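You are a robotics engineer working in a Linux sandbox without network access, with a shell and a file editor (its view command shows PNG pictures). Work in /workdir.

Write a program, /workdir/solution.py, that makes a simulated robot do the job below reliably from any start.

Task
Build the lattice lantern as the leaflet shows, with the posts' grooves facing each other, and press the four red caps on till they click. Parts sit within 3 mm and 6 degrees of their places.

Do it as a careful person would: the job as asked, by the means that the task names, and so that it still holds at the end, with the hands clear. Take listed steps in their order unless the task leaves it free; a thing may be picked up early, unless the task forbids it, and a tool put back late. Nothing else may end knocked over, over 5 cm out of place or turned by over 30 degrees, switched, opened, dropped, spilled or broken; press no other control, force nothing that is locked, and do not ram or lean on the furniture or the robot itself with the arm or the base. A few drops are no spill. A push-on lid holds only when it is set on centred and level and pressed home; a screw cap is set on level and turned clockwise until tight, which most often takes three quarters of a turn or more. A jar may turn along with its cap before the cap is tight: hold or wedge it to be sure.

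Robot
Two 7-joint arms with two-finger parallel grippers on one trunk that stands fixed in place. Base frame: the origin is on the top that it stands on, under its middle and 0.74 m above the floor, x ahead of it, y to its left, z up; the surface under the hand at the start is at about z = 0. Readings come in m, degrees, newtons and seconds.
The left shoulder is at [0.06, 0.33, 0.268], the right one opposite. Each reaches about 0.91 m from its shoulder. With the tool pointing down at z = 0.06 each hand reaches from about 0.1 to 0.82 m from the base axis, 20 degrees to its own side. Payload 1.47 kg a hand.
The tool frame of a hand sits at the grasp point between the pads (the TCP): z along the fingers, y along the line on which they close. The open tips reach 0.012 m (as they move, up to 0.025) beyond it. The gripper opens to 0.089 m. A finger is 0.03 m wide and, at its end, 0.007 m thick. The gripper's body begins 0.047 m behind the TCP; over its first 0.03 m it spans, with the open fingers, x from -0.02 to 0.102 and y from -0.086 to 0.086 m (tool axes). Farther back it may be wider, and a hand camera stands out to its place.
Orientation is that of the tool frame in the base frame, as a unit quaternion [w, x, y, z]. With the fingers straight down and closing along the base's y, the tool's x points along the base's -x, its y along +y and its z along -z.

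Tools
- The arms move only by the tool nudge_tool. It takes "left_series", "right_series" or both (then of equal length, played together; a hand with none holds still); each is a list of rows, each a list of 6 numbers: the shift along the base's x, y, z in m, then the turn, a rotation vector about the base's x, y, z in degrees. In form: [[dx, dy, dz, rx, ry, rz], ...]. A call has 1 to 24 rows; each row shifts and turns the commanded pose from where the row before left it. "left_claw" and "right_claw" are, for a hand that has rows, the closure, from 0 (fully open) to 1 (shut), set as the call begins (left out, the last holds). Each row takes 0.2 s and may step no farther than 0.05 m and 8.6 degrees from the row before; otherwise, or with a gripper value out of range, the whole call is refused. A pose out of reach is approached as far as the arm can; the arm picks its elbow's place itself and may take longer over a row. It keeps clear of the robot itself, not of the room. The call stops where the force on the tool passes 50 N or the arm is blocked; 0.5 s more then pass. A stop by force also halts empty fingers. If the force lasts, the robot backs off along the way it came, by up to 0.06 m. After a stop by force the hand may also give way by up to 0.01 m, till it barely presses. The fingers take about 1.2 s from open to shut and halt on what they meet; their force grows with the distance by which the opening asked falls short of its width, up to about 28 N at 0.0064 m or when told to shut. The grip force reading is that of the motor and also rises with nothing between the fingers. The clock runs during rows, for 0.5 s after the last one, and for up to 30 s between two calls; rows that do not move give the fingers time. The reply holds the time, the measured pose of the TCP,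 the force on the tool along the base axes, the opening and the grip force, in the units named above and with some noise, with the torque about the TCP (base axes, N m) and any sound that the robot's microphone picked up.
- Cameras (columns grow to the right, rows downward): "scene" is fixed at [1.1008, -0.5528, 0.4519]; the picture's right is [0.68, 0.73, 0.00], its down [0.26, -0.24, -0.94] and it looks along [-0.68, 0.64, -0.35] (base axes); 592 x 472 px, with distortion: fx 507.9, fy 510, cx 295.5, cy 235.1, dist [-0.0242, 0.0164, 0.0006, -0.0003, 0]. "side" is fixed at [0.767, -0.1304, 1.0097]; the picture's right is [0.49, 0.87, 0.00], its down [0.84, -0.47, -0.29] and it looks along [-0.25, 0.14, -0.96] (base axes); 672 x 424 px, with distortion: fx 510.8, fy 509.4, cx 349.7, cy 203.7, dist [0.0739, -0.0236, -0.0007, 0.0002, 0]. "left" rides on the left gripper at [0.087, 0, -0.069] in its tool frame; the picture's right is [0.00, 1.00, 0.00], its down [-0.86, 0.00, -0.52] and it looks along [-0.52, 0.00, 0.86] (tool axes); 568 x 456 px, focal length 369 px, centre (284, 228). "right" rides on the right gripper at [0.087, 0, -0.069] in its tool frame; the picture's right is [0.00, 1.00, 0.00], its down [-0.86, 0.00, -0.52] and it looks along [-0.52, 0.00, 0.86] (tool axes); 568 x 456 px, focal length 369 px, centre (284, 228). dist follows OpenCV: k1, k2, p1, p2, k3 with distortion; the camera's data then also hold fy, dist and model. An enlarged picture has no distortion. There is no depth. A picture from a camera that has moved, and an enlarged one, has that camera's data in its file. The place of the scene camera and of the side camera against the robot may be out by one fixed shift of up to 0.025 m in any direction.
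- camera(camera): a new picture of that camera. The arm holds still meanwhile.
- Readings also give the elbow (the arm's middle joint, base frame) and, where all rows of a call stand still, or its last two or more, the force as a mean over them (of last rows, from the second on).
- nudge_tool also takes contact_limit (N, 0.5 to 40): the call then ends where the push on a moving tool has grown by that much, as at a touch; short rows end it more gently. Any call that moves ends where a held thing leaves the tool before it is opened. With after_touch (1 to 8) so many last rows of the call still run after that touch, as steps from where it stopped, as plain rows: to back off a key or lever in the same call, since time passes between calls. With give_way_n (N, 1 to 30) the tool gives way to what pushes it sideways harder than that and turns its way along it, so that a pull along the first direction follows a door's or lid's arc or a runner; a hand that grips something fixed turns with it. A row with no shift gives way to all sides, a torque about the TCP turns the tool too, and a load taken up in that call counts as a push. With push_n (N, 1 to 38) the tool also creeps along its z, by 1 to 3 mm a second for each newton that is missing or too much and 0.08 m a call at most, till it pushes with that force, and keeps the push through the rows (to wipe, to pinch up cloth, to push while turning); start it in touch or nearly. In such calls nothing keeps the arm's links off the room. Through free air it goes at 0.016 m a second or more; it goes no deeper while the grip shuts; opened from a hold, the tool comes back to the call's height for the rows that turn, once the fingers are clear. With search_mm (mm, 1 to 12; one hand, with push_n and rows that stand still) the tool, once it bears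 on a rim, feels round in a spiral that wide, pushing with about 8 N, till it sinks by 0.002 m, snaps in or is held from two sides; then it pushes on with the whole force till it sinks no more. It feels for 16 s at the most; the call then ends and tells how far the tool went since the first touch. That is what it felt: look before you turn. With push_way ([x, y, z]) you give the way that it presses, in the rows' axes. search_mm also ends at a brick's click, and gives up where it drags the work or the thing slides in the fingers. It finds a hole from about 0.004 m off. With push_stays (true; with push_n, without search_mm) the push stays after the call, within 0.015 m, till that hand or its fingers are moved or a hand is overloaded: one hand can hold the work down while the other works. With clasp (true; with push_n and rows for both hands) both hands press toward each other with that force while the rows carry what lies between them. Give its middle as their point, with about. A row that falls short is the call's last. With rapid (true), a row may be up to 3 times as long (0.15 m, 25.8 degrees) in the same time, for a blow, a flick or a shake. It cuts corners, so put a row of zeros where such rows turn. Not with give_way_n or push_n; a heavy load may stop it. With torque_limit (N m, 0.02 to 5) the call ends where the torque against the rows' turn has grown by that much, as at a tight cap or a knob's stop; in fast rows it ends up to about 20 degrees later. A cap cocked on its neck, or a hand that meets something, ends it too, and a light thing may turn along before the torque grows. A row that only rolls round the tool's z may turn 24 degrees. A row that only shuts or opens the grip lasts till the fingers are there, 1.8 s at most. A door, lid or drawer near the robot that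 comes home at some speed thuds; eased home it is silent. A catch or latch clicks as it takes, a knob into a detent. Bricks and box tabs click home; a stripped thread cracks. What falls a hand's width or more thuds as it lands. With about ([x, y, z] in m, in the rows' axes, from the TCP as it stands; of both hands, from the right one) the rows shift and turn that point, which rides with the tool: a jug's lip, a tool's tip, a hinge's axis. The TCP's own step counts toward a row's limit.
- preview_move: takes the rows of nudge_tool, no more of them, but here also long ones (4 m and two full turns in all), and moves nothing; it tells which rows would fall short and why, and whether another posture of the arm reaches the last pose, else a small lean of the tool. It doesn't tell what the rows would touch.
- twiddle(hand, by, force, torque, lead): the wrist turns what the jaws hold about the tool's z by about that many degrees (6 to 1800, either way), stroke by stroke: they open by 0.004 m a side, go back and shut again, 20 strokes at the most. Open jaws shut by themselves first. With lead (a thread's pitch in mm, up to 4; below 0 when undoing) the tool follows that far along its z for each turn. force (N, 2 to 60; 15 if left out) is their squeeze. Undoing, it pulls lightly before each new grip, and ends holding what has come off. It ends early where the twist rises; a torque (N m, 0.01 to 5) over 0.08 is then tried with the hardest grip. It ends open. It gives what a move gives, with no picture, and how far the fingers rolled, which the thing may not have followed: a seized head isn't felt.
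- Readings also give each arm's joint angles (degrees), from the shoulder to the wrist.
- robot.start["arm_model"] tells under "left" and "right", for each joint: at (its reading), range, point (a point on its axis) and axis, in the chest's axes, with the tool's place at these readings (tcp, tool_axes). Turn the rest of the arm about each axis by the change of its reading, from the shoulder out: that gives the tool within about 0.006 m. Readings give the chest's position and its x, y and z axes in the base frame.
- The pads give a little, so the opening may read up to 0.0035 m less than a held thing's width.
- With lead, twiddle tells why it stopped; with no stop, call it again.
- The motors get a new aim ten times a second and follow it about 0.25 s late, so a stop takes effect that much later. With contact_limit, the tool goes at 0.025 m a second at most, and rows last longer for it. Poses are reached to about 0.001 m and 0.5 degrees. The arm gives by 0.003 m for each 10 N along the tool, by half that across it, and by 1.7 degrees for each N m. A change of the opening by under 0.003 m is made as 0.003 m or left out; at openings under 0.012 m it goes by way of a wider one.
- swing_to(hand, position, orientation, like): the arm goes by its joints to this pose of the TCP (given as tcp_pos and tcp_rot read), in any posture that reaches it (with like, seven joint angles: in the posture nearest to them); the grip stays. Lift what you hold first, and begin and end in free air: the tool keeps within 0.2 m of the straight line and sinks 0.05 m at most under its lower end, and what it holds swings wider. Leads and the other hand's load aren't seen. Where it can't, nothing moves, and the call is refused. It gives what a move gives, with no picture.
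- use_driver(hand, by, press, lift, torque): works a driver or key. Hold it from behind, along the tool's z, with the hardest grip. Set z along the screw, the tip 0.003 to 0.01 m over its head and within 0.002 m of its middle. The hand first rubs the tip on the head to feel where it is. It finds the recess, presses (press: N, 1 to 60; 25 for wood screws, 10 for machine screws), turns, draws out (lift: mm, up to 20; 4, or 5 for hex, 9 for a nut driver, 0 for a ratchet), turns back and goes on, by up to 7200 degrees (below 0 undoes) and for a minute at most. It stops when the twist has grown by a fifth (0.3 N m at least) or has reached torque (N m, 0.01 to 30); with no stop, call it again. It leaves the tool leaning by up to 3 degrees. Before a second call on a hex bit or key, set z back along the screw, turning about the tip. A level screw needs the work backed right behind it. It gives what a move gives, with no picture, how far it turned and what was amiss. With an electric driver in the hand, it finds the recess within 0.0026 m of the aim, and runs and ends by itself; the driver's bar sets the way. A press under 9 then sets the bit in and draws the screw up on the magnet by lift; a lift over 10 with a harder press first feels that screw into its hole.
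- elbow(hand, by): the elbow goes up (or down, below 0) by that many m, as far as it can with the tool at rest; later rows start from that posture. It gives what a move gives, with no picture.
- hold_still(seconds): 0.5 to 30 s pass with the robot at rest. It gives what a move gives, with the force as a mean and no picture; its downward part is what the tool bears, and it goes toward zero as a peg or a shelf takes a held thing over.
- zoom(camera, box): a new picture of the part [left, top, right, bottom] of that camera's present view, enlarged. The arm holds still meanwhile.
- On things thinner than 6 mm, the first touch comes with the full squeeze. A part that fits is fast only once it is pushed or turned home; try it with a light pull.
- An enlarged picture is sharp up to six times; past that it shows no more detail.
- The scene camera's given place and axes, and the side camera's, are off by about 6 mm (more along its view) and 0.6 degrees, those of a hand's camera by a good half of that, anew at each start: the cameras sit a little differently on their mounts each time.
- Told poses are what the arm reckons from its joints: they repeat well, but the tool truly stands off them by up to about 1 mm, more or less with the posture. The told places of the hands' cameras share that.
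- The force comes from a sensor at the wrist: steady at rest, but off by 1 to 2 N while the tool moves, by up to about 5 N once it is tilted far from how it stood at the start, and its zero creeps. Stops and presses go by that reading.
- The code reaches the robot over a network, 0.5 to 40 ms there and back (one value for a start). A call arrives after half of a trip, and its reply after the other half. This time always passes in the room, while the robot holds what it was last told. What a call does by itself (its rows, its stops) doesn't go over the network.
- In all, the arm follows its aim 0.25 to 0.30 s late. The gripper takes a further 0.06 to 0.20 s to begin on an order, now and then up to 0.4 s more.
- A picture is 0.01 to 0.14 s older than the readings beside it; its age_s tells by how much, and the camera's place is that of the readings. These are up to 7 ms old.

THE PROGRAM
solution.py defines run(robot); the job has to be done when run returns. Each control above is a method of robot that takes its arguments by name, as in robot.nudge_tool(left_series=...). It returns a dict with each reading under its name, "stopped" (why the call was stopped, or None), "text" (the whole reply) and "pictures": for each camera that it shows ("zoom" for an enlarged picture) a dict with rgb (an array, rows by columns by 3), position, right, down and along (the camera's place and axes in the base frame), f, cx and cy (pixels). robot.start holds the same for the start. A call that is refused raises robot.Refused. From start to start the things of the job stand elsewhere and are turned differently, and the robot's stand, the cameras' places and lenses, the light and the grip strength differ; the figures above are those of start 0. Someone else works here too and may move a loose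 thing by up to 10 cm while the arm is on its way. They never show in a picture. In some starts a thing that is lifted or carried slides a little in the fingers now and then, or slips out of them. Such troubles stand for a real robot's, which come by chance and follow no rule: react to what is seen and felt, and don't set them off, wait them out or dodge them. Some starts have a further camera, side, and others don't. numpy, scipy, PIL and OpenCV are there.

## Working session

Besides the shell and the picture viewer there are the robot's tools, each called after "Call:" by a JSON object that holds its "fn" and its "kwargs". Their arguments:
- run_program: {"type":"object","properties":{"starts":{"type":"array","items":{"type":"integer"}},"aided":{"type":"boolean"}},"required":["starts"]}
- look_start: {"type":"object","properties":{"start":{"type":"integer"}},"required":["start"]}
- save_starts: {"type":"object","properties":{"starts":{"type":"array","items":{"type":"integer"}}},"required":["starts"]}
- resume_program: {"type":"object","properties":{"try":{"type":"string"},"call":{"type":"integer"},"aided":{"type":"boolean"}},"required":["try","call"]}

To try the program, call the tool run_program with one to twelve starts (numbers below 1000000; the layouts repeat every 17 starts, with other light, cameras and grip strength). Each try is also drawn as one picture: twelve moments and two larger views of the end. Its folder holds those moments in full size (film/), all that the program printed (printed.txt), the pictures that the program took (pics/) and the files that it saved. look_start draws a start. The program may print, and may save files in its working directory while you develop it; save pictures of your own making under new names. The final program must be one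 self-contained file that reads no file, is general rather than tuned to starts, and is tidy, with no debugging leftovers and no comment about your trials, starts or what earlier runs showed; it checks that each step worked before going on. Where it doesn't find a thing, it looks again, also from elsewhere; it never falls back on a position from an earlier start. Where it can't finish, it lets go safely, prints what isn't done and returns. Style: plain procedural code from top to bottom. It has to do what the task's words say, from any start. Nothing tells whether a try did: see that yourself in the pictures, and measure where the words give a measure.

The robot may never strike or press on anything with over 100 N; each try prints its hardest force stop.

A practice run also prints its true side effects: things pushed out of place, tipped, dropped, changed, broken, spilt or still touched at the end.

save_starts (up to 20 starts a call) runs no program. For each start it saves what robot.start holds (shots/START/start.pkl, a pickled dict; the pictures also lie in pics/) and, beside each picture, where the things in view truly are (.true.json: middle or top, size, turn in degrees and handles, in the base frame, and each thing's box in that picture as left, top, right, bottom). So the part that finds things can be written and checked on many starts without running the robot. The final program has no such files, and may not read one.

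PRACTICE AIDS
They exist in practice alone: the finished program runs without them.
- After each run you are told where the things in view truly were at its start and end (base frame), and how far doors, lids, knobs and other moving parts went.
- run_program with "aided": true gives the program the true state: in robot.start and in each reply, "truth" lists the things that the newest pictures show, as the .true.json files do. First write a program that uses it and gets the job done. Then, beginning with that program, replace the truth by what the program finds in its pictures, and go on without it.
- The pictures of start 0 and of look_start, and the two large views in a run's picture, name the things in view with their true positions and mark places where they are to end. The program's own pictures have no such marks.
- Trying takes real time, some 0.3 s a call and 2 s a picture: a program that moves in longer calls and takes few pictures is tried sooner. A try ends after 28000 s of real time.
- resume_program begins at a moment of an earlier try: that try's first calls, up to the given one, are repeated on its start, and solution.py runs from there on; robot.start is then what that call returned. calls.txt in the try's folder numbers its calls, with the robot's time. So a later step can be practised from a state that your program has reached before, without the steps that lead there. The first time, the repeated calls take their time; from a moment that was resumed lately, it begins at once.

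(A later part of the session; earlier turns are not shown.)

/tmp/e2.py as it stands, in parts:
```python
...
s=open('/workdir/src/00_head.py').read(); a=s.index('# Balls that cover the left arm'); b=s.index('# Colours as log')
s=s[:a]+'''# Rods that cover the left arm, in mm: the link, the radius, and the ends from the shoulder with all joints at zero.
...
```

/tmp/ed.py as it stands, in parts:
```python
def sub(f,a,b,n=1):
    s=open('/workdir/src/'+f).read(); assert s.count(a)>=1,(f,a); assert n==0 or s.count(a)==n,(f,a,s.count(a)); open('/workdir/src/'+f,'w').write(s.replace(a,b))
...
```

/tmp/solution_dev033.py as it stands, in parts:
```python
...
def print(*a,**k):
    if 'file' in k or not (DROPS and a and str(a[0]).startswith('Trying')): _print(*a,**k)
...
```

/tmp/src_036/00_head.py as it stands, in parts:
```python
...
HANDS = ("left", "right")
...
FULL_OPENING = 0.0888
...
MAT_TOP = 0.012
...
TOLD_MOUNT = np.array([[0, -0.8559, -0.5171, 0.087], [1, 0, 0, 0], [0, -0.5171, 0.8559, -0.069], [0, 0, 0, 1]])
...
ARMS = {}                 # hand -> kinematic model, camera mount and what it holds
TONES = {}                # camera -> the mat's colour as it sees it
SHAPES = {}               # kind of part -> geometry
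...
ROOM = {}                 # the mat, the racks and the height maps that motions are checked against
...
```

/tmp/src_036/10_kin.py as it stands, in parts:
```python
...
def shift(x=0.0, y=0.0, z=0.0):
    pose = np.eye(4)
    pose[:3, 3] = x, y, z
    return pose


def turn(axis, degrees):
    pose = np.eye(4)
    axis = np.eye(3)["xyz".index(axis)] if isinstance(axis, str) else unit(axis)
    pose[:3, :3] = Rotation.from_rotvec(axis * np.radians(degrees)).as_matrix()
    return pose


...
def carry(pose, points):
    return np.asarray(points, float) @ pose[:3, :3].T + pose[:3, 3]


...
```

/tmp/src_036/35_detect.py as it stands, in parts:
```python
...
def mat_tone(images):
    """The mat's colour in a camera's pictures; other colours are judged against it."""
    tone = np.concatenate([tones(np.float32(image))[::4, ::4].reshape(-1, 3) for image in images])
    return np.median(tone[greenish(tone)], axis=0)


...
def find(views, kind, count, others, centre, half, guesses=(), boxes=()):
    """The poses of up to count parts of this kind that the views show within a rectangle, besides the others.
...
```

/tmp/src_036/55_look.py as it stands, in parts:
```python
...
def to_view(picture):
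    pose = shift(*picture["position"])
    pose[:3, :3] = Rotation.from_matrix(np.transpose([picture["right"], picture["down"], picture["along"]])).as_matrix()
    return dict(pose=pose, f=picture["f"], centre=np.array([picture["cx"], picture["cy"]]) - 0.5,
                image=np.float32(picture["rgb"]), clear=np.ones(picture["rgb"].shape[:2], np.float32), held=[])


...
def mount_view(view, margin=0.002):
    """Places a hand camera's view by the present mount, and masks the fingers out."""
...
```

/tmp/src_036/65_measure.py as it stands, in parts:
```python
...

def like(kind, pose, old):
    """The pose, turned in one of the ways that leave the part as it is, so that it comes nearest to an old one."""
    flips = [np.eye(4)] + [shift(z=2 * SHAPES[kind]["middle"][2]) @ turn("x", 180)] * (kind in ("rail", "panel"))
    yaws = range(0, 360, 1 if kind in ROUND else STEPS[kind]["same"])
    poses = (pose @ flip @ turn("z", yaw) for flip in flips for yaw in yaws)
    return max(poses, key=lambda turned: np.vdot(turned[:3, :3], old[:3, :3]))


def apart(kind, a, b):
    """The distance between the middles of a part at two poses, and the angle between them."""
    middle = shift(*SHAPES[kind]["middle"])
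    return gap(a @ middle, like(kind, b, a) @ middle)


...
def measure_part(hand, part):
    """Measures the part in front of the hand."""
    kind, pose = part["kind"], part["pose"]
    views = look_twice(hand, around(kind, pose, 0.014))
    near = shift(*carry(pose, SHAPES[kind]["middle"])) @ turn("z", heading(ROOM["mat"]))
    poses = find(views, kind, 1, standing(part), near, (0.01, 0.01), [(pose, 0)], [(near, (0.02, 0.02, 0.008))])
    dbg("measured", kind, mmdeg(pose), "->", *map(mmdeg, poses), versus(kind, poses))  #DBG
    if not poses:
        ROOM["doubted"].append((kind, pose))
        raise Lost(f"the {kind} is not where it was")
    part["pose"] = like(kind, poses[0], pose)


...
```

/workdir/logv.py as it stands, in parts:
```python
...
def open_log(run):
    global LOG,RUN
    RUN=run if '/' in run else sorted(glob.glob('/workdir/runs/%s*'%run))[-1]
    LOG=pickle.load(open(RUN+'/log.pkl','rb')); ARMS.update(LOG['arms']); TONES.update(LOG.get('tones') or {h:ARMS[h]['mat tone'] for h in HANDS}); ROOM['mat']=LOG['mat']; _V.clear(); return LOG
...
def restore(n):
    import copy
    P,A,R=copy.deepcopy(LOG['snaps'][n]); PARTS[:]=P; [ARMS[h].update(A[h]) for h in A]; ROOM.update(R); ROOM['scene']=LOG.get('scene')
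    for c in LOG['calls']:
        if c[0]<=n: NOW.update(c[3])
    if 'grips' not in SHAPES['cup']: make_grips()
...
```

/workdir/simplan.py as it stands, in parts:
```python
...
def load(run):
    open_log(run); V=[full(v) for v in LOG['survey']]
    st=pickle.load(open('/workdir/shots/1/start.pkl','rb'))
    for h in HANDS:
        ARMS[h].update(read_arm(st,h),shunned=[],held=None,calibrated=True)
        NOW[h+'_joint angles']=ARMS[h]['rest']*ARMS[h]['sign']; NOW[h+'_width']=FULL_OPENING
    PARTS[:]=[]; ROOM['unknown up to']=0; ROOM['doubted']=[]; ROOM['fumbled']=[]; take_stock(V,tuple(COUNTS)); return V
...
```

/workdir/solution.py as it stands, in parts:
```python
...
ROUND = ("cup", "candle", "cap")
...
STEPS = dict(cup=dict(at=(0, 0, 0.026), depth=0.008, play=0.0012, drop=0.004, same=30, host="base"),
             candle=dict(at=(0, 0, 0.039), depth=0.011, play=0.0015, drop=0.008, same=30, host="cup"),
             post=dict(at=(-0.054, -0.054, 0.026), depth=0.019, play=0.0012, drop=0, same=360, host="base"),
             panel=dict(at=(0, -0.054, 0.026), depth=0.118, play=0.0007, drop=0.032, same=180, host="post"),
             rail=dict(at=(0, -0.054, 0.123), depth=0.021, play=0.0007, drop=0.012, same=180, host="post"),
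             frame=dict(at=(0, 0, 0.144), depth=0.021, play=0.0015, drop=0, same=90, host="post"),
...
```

View /workdir/v/a.png

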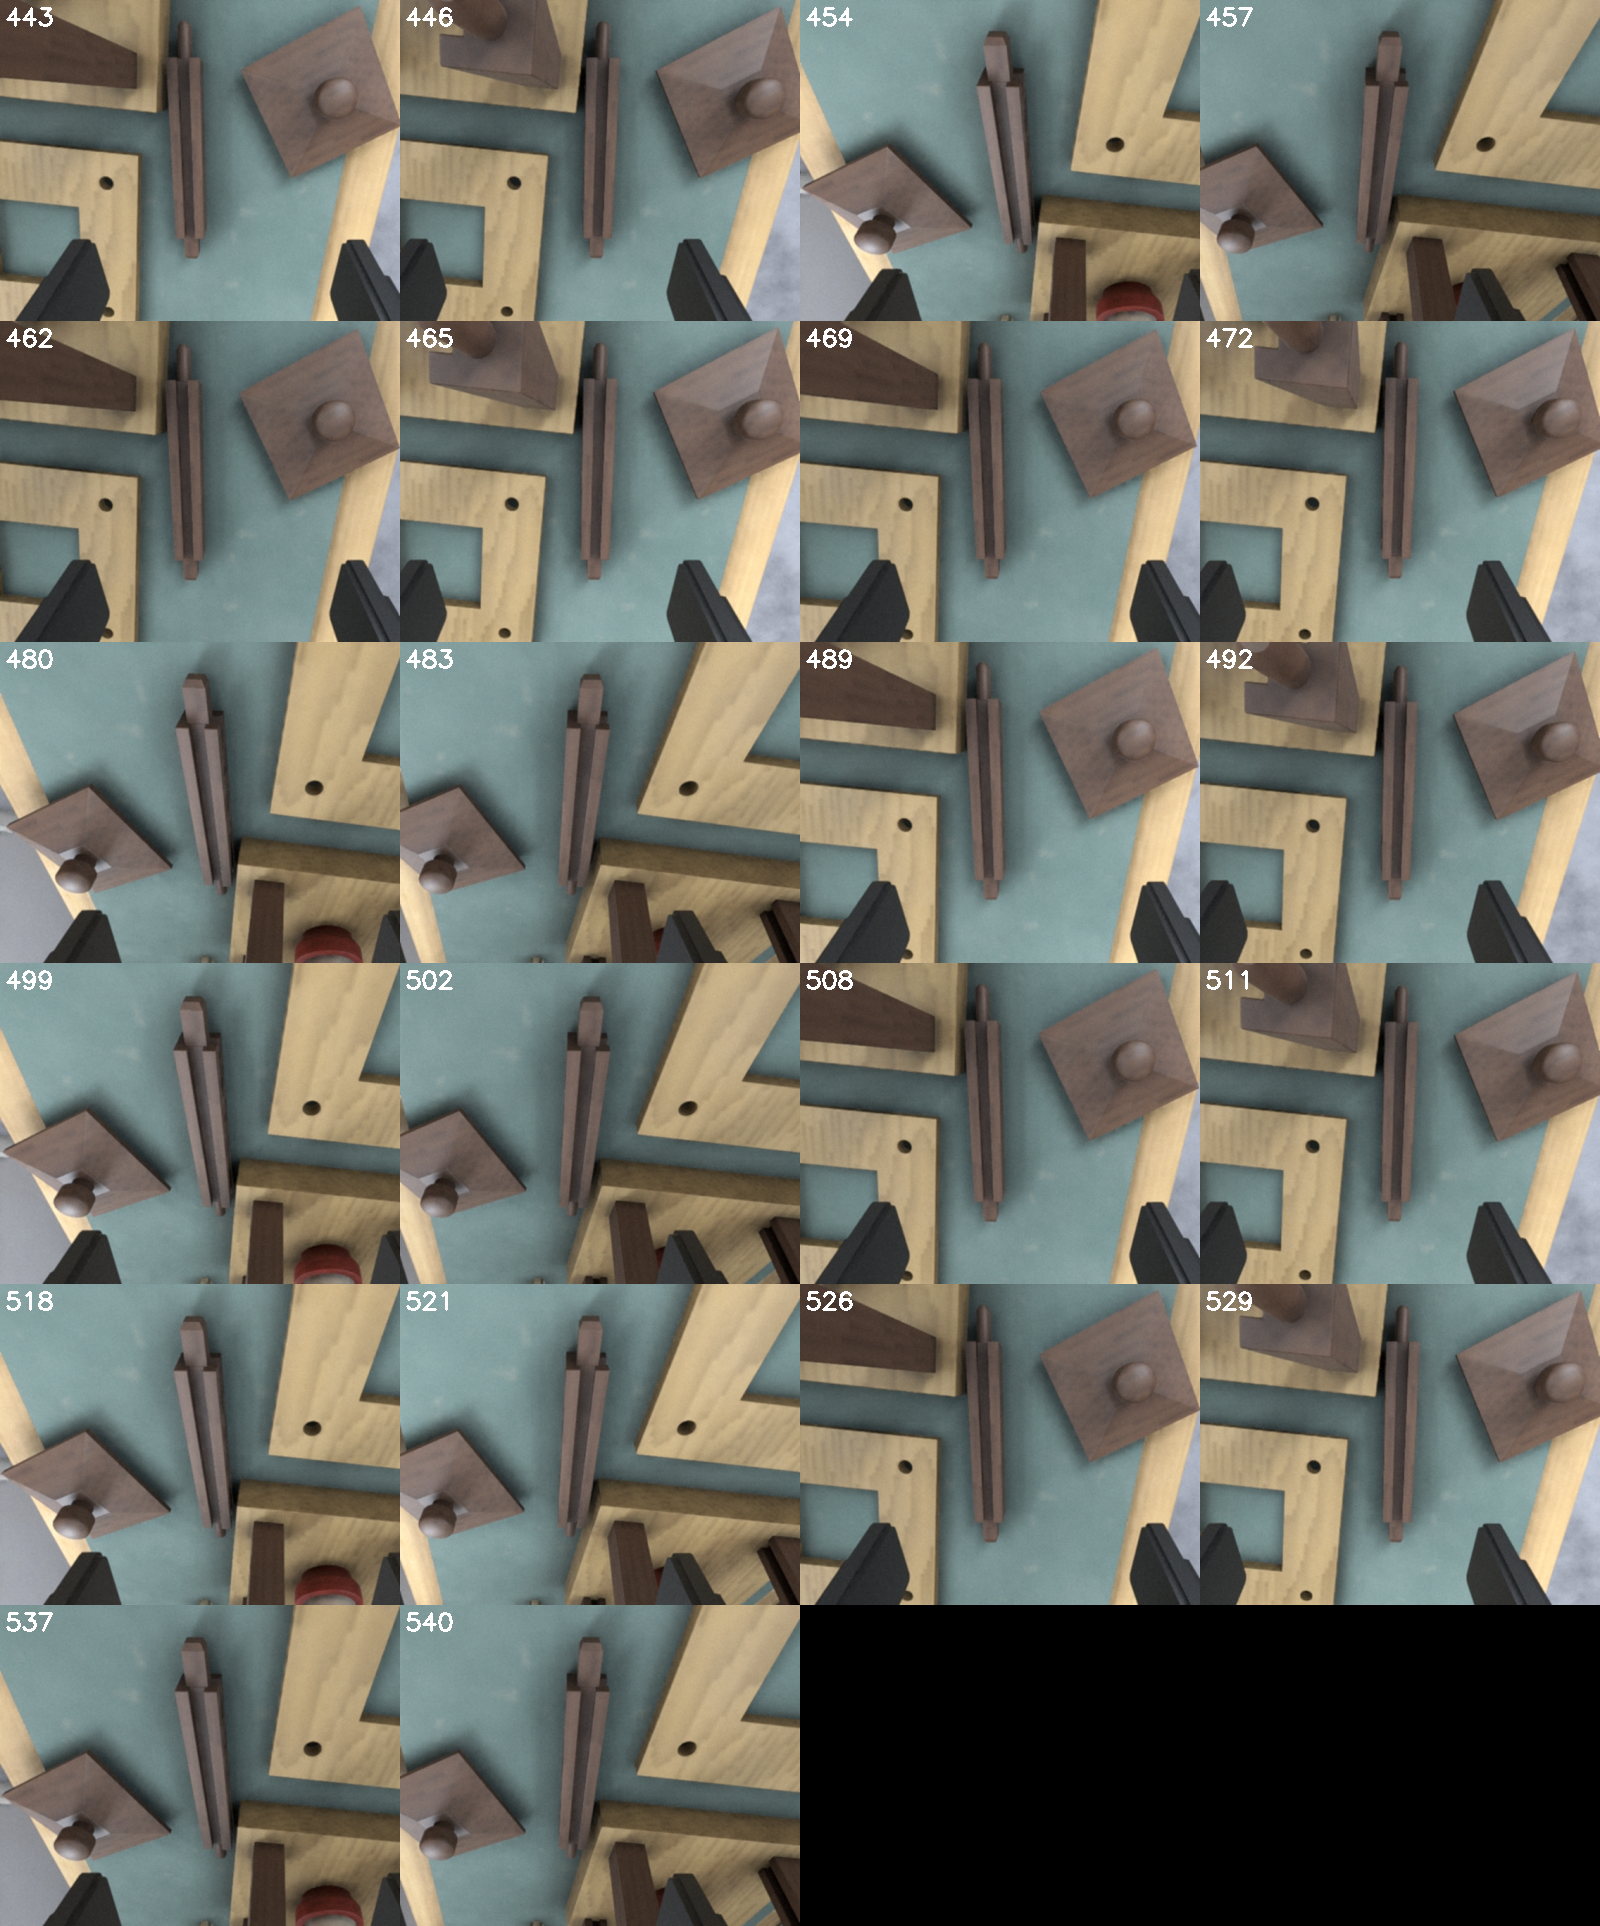

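```bash
cd /workdir && cat > /tmp/t45.py <<'E'
exec(open('/workdir/logv.py').read())
import json
R='/workdir/runs/036_start155'
L=open_log('033_start121'); restore(min(L['snaps'])); ROOM['mat']=L['mat']
def pv(n,cam):
    f=glob.glob(R+'/pics/%d_*.png'%n)[0]; c=json.load(open(f[:-3]+'json')); c['rgb']=cv2.imread(f)[...,::-1]
    v=to_view(c); v.update(camera=cam,tool=v['pose']@inv(TOLD_MOUNT),width=FULL_OPENING); return mount_view(v)
for h in HANDS:
    ARMS[h]['mount']=TOLD_MOUNT
    ims=[cv2.imread(f)[...,::-1] for f in sorted(glob.glob(R+'/pics/*_%s.png'%h))[:8]]; TONES[h]=mat_tone(ims)
base=shift(0.4255,0.02,MAT_TOP)
others=[('base',base),('frame',shift(0.41,-0.163,MAT_TOP))]
ims=[]
for a,b in ((423,426),(434,437),(443,446),(454,457),(462,465),(469,472),(480,483),(489,492),(499,502),(537,540),(545,548),(552,555)):
    V=[pv(a,'right'),pv(b,'right')]
    near=shift(0.52,-0.085,0.022)
    print('--',a,V[0]['pose'][:3,3].round(3))
    P=find(V,'post',1,others,near,(0.03,0.04))
    for p in P: print('   axis',p[:3,2].round(2),'x',p[:3,0].round(2),'y',p[:3,1].round(2),'mid',(carry(p,SHAPES['post']['middle'])*1e3).round(1))
E
timeout 500 python /tmp/t45.py 2>&1 | cut -c1-170; sed -n 20,27p src/60_plan.py; sed -n 163,218p src/60_plan.py
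```

```text
-- 423 [ 0.54 -0.04  0.22]
   scores post [(1.7, 0), (1.6, 0.2), (1.5, 0.3), (1.15, 0.2)]
   ends 11 -10 grooves [-17.   0.  15.  11.]
   axis [-0. -0.  1.] x [-1.    0.01 -0.  ] y [-0.01 -1.   -0.  ] mid [474.3 -34.1  94.9]
-- 434 [ 0.5  -0.21  0.18]
   scores post [(1.62, 0), (1.54, 0.2), (1.43, 0.3), (1.42, 0.2)]
   ends 0 0 grooves [  7.   0.   0. -18.]
   axis [-0.   -0.02  1.  ] x [1.   0.04 0.  ] y [-0.04  1.    0.02] mid [484.2 -33.9  91.1]
-- 443 [ 0.54 -0.04  0.22]
   scores post [(1.67, 0), (1.57, 0.3), (1.57, 0.2), (1.24, 0.2)]
   ends 11 -8 grooves [-18.   0.  15. -11.]
   axis [-0.01  0.    1.  ] x [-0.01  1.   -0.  ] y [-1.   -0.01 -0.01] mid [474.3 -34.   94.6]
-- 454 [ 0.5  -0.21  0.18]
   scores post [(1.61, 0), (1.55, 0.2), (1.44, 0.3), (1.43, 0.2)]
   ends 0 0 grooves [  6.   0.   0. -20.]
   axis [ 0.   -0.03  1.  ] x [ 1.    0.03 -0.  ] y [-0.03  1.    0.03] mid [484.3 -33.8  91.2]
-- 462 [ 0.55 -0.04  0.22]
   scores post [(1.67, 0.2), (1.64, 0), (1.38, 0.2), (1.32, 0.3)]
   ends 25 -11 grooves [  0.  33.  22. -20.]
   axis [-0.11  0.99  0.  ] x [-0.99 -0.11 -0.02] y [-0.02 -0.    1.  ] mid [515.6 -80.5  22.2]
-- 469 [ 0.54 -0.04  0.22]
   scores post [(1.64, 0), (1.61, 0.2), (1.44, 0.2), (1.31, 0.3)]
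   ends 8 -11 grooves [-17.   0.  -3.  12.]
   axis [-0. -0.  1.] x [-1.    0.02 -0.  ] y [-0.02 -1.   -0.  ] mid [474.4 -34.1  91.6]
-- 480 [ 0.5  -0.22  0.18]
   scores post [(1.62, 0), (1.6, 0.2), (1.51, 0.1), (1.32, 0)]
   ends 0 0 grooves [  7.   0.   0. -18.]
   axis [ 0.   -0.02  1.  ] x [1.   0.03 0.  ] y [-0.03  1.    0.02] mid [484.1 -33.2  91.1]
-- 489 [ 0.54 -0.04  0.22]
   scores post [(1.69, 0), (1.63, 0.2), (1.25, 0.3), (1.06, 0.2)]
   ends 14 -8 grooves [-17.  -0.  16.  -8.]
   axis [-0.  0.  1.] x [ 0.01  1.   -0.  ] y [-1.    0.01 -0.  ] mid [474.6 -34.1  95.3]
-- 499 [ 0.5  -0.22  0.18]
   scores post [(1.59, 0.2), (1.58, 0), (1.5, 0.3), (1.48, 0.1)]
   ends 26 -8 grooves [ 0. -9. 23. 28.]
   axis [-0.1   0.99 -0.  ] x [0.01 0.   1.  ] y [ 0.99  0.1  -0.01] mid [524.7 -79.4  22.3]
-- 537 [ 0.5  -0.21  0.18]
   scores post [(1.63, 0), (1.51, 0.2), (1.41, 0.3), (1.35, 0.2)]
   ends 0 0 grooves [  5.   0.   0. -19.]
   axis [ 0.   -0.02  1.  ] x [ 1.    0.04 -0.  ] y [-0.04  1.    0.02] mid [484.1 -33.9  91.1]
-- 545 [ 0.55 -0.04  0.22]
   scores post [(1.68, 0.2), (1.62, 0), (1.29, 0.3), (1.25, 0.2)]
   ends 25 -11 grooves [  0.  33.  22. -26.]
   axis [-0.1   0.99 -0.  ] x [-0.99 -0.1  -0.01] y [-0.01  0.    1.  ] mid [515.4 -80.6  22.3]
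-- 552 [ 0.54 -0.04  0.22]
   scores post [(1.73, 0), (1.63, 0.2), (1.37, 0.2), (1.33, 0.3)]
   ends 14 -9 grooves [-15.   0.  16. -11.]
   axis [-0. -0.  1.] x [0.01 1.   0.  ] y [-1.    0.01 -0.  ] mid [474.3 -34.2  94.5]

def squared(kind, pose):
    """The pose of a round part, rolled about its axis to a set turn; that of any other part as it is."""
    if kind not in ROUND:
        return pose
    x = carry(inv(pose), pose[:3, 3] + (ROOM["mat"][:3, 0] if abs(pose[2, 2]) > 0.98 else [0, 0, 1]))
    return pose @ turn("z", np.degrees(np.arctan2(x[1], x[0])))

def transfers(kind, part, pose, known):
    """The best way to take the part from this pose for each free seat, and for laying it down (seat None)."""
    seats = free_seats(kind)
    best = {seat: dict(cost=100 * DETOUR) for seat in [*seats, None]}
    for hand in HANDS:
        map_room(hand, part, parked=True)
        for way in sorted(pickings(hand, kind, pose), key=cost_of)[:40]:
            if way["cost"] > max(best[seat]["cost"] for seat in seats):
                break
            key = (hand, way["hold"].tobytes())
            if key not in known:
                known[key] = seating(hand, kind, way["hold"], way["width"])
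            for seat, then in [*known[key].items(), (None, dict(cost=DETOUR))]:
                whole = dict(way, part=part, seat=seat, cost=way["cost"] + then["cost"])
                best[seat] = min(best[seat], whole, key=cost_of)
    return best


def fumbles(part):
    """How often a part has been taken in vain from where it lies."""
    return sum(kind == part["kind"] and apart(kind, pose, part["pose"])[0] < 0.004 for kind, pose in ROOM["fumbled"])


def at_side(pose):
    """Whether a seat lies at the lantern's left or right, where a hand can also come in level."""
    return abs((inv(ROOM["mat"]) @ (pose - loose("base")[0]["pose"]))[1, 3]) > 0.027


def making_way():
    """The transfer of a rail from a seat at a side to one that a rail lying on its face cannot get to, or None."""
    seats = free_seats("rail")
    upright = any(abs(part["pose"][2, 2]) > 0.3 for part in loose("rail"))
    if upright or any(at_side(goals[0]) for goals in seats.values()):
        return None
    movable = [part for part in built() if part["kind"] == "rail" and at_side(part["pose"])]
    ways = [way for part in movable for seat, way in transfers("rail", part, part["pose"], {}).items() if seat in seats]
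    return min((way for way in ways if "part" in way), key=cost_of, default=None)


def choose(kind):
    """The next transfer of a part of this kind (or None), and the parts that cannot be taken where they lie.

    The seats are shared out so that the other parts can follow. Those at the sides, the easiest to reach, come last.
    """
    table, stuck, known, seats = [], [], {}, free_seats(kind)
    for part in loose(kind):
        part["pose"] = squared(kind, part["pose"])
        ways = transfers(kind, part, part["pose"], known)
        table.append([min(ways[seat], ways[None], key=cost_of) for seat in seats])
        if fumbles(part) > 1 or all("part" not in way for way in table[-1]):
            stuck.append(part)
    aside = [at_side(goals[0]) for goals in seats.values()]
    pairs = zip(*linear_sum_assignment([[way["cost"] for way in row] for row in table]))
    ways = [dict(table[row][column], cost=table[row][column]["cost"] + 10 * aside[column]) for row, column in pairs]
    return min((way for way in ways if "part" in way), key=cost_of, default=None), stuck
```

```bash
cd /workdir && sed -n 1,20p src/50_move.py; sed -n 78,92p src/60_plan.py; python - <<'E'
s=open('/tmp/t45.py').read()
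s=s.replace("ims=[]\nfor a,b","others+=[('post',base@shift(x,y,0.026)@turn('z',w)) for x,y,w in ((.054,-.054,90),(.054,.054,180),(-.054,.054,-90))]\nims=[]; G=[]\nfor a,b")
s=s.replace("(0.03,0.04))","(0.012,0.012),G); G=[(p,0) for p in P]")
s=s.replace("print('   axis'","print('   grooves face',[('+x','+y','up','-x','-y','down')[np.argmax(np.r_[p[:3,k],-p[:3,k]])] for k in (0,1)],'axis'").replace(",'x',p[:3,0].round(2),'y',p[:3,1].round(2)","")
open('/tmp/t45.py','w').write(s)
E
timeout 500 python /tmp/t45.py 2>&1 | grep -v scores | cut -c1-170
```

```text
# ---------------------------------------------------------------- moving

class Setback(Exception):
    """A step did not work; the part is tried again."""


class Lost(Setback):
    """A thing is not where it should be; the work area is surveyed again."""


@contextmanager
def shunning(hand, pose):
    """After a setback on the way to this tool pose, later plans prefer other poses."""
    try:
        yield
    except Setback:
        ARMS[hand]["shunned"].append(pose)
        raise


def swept_hand(width, back=BACK):
    """The boxes that the hand sweeps as it draws back along the fingers."""
    return hand_boxes(width) - [[0, 0, back], [0, 0, 0]]


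def access(hand, poses, *moves):
    """The cost of working at each tool pose, and the joint angles there, drawn back from it and after each move."""
    cost, joints = postures(hand, poses, poses @ shift(z=-BACK), *(move @ poses for move in moves))
    for shunned in ARMS[hand]["shunned"]:
        off = poses - shunned
        cost += 1.5 * (np.abs(off).max(axis=(1, 2)) < 0.1) + (norm(off[:, :3, 3], axis=1) < 0.02)
    stretch = norm(poses[:, :2, 3] - ARMS[hand]["point"][0, :2], axis=1)
    return cost + 2.5 * (1 + poses[:, 2, 2]) + 6 * np.maximum(stretch - 0.55, 0), joints


-- 423 [ 0.54 -0.04  0.22]
   ends 25 -6 grooves [  0.   1.  22. -21.]
   grooves face ['-x', 'up'] axis [-0.1   0.99  0.  ] mid [515.4 -80.6  22.3]
-- 434 [ 0.5  -0.21  0.18]
   ends 27 -9 grooves [-7. 24. 28.  0.]
   grooves face ['up', '+x'] axis [-0.1   0.99 -0.  ] mid [524.9 -79.7  22.1]
-- 443 [ 0.54 -0.04  0.22]
   ends 22 -6 grooves [22. -7.  0. 33.]
   grooves face ['-x', 'up'] axis [-0.1   0.99 -0.  ] mid [515.8 -80.6  22.4]
-- 454 [ 0.5  -0.21  0.18]
   ends 27 -8 grooves [-12.  23.  28.   0.]
   grooves face ['up', '+x'] axis [-0.11  0.99 -0.  ] mid [524.7 -79.3  22.2]
-- 462 [ 0.55 -0.04  0.22]
   ends 24 -10 grooves [ 22. -16.   0.  33.]
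   grooves face ['-x', 'up'] axis [-0.1   0.99 -0.  ] mid [515.6 -80.5  22.3]
-- 469 [ 0.54 -0.04  0.22]
   ends 24 -8 grooves [ -8.  23. -14.   0.]
   grooves face ['-x', 'up'] axis [-0.1   0.99  0.  ] mid [515.5 -80.7  22. ]
-- 480 [ 0.5  -0.22  0.18]
   ends 29 -9 grooves [-2. 23. 35.  0.]
   grooves face ['up', '+x'] axis [-0.1   0.99  0.  ] mid [525.  -79.3  22. ]
-- 489 [ 0.54 -0.04  0.22]
   ends 19 -8 grooves [22. -8.  0. 34.]
   grooves face ['-x', 'up'] axis [-0.1   0.99  0.  ] mid [516.  -80.5  22.5]
-- 499 [ 0.5  -0.22  0.18]
   ends 11 -12 grooves [-8. 23. 27.  0.]
   grooves face ['up', '+x'] axis [-0.1   0.99 -0.  ] mid [524.6 -76.8  22.1]
-- 537 [ 0.5  -0.21  0.18]
   ends 8 -12 grooves [ 22.  29.   0. -10.]
   grooves face ['up', '+x'] axis [-0.1   0.99  0.  ] mid [524.3 -77.   22.4]
-- 545 [ 0.55 -0.04  0.22]
   ends 23 -12 grooves [ 22. -26.   0.  33.]
   grooves face ['-x', 'up'] axis [-0.1   0.99 -0.  ] mid [515.4 -80.6  22.3]
-- 552 [ 0.54 -0.04  0.22]
   ends 23 -7 grooves [ -9.  22. -19.   0.]
   grooves face ['-x', 'up'] axis [-0.1   0.99  0.  ] mid [515.4 -80.8  22.1]
```

```bash
cd /workdir && python - <<'E'
exec(open('/tmp/ed.py').read())
sub('65_measure.py','''def like(kind, pose, old):
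    """The pose, turned in one of the ways that leave the part as it is, so that it comes nearest to an old one."""
''','''def like(kind, pose, old, step=None):
    """The pose, turned in a way that leaves the part as it is (or by steps), so that it comes nearest to an old one."""
''')
sub('65_measure.py','''    yaws = range(0, 360, 1 if kind in ROUND else STEPS[kind]["same"])
''','''    yaws = range(0, 360, step or (1 if kind in ROUND else STEPS[kind]["same"]))
''')
sub('65_measure.py','''    """Measures the part in front of the hand."""
''','''    """Measures the part in front of the hand.

    The groove in the side of a lying post is hard to see. After two looks its roll is left to the check in the seat.
    """
''')
sub('65_measure.py','''    part["pose"] = like(kind, poses[0], pose)
''','''    part["looks"] = part.get("looks", 0) + 1
    keep_roll = kind == "post" and abs(poses[0][2, 2]) < 0.5 and part["looks"] > 2
    part["pose"] = like(kind, poses[0], pose, 90 if keep_roll else None)
''')
s=open('/tmp/t45.py').read()
s=s[:s.index('ims=[]; G=[]')]+'''
dbg=lambda *a:None
standing=lambda *a:others
V=[pv(423,'right'),pv(426,'right')]
part=dict(kind='post',pose=find(V,'post',1,others,shift(0.52,-0.085,0.022),(0.012,0.012))[0])
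for a,b in ((434,437),(443,446),(454,457),(462,465),(480,483)):
    look_twice=lambda h,p:[pv(a,'right'),pv(b,'right')]
    old=part['pose']; measure_part('right',part); d,ang=apart('post',old,part['pose']); print(a,part['looks'],round(d*1e3,1),round(ang,1))
'''
open('/tmp/t46.py','w').write(s)
E
timeout 300 python /tmp/t46.py; ./final.sh; awk 'length>120' solution.py; diff /tmp/solution_036.py solution.py; grep -n -i "start [0-9]\|trial run\|earlier run\|debug\|open(" solution.py
```

```text
434 1 9.6 90.3
443 2 9.2 92.3
454 3 9.1 3.5
462 4 9.2 2.5
480 5 9.5 1.1
2278 solution.py
0
1762,1763c1762,1763
< def like(kind, pose, old):
<     """The pose, turned in one of the ways that leave the part as it is, so that it comes nearest to an old one."""
---
> def like(kind, pose, old, step=None):
>     """The pose, turned in a way that leaves the part as it is (or by steps), so that it comes nearest to an old one."""
1765c1765
<     yaws = range(0, 360, 1 if kind in ROUND else STEPS[kind]["same"])
---
>     yaws = range(0, 360, step or (1 if kind in ROUND else STEPS[kind]["same"]))
1782c1782,1785
<     """Measures the part in front of the hand."""
---
>     """Measures the part in front of the hand.
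> 
>     The groove in the side of a lying post is hard to see. After two looks its roll is left to the check in the seat.
>     """
1790c1793,1795
<     part["pose"] = like(kind, poses[0], pose)
---
>     part["looks"] = part.get("looks", 0) + 1
>     keep_roll = kind == "post" and abs(poses[0][2, 2]) < 0.5 and part["looks"] > 2
>     part["pose"] = like(kind, poses[0], pose, 90 if keep_roll else None)
```

```bash
cd /workdir && cp solution.py /tmp/solution_037.py && rm -rf /tmp/src_037 && cp -r src /tmp/src_037
```

```text
(no output)
```

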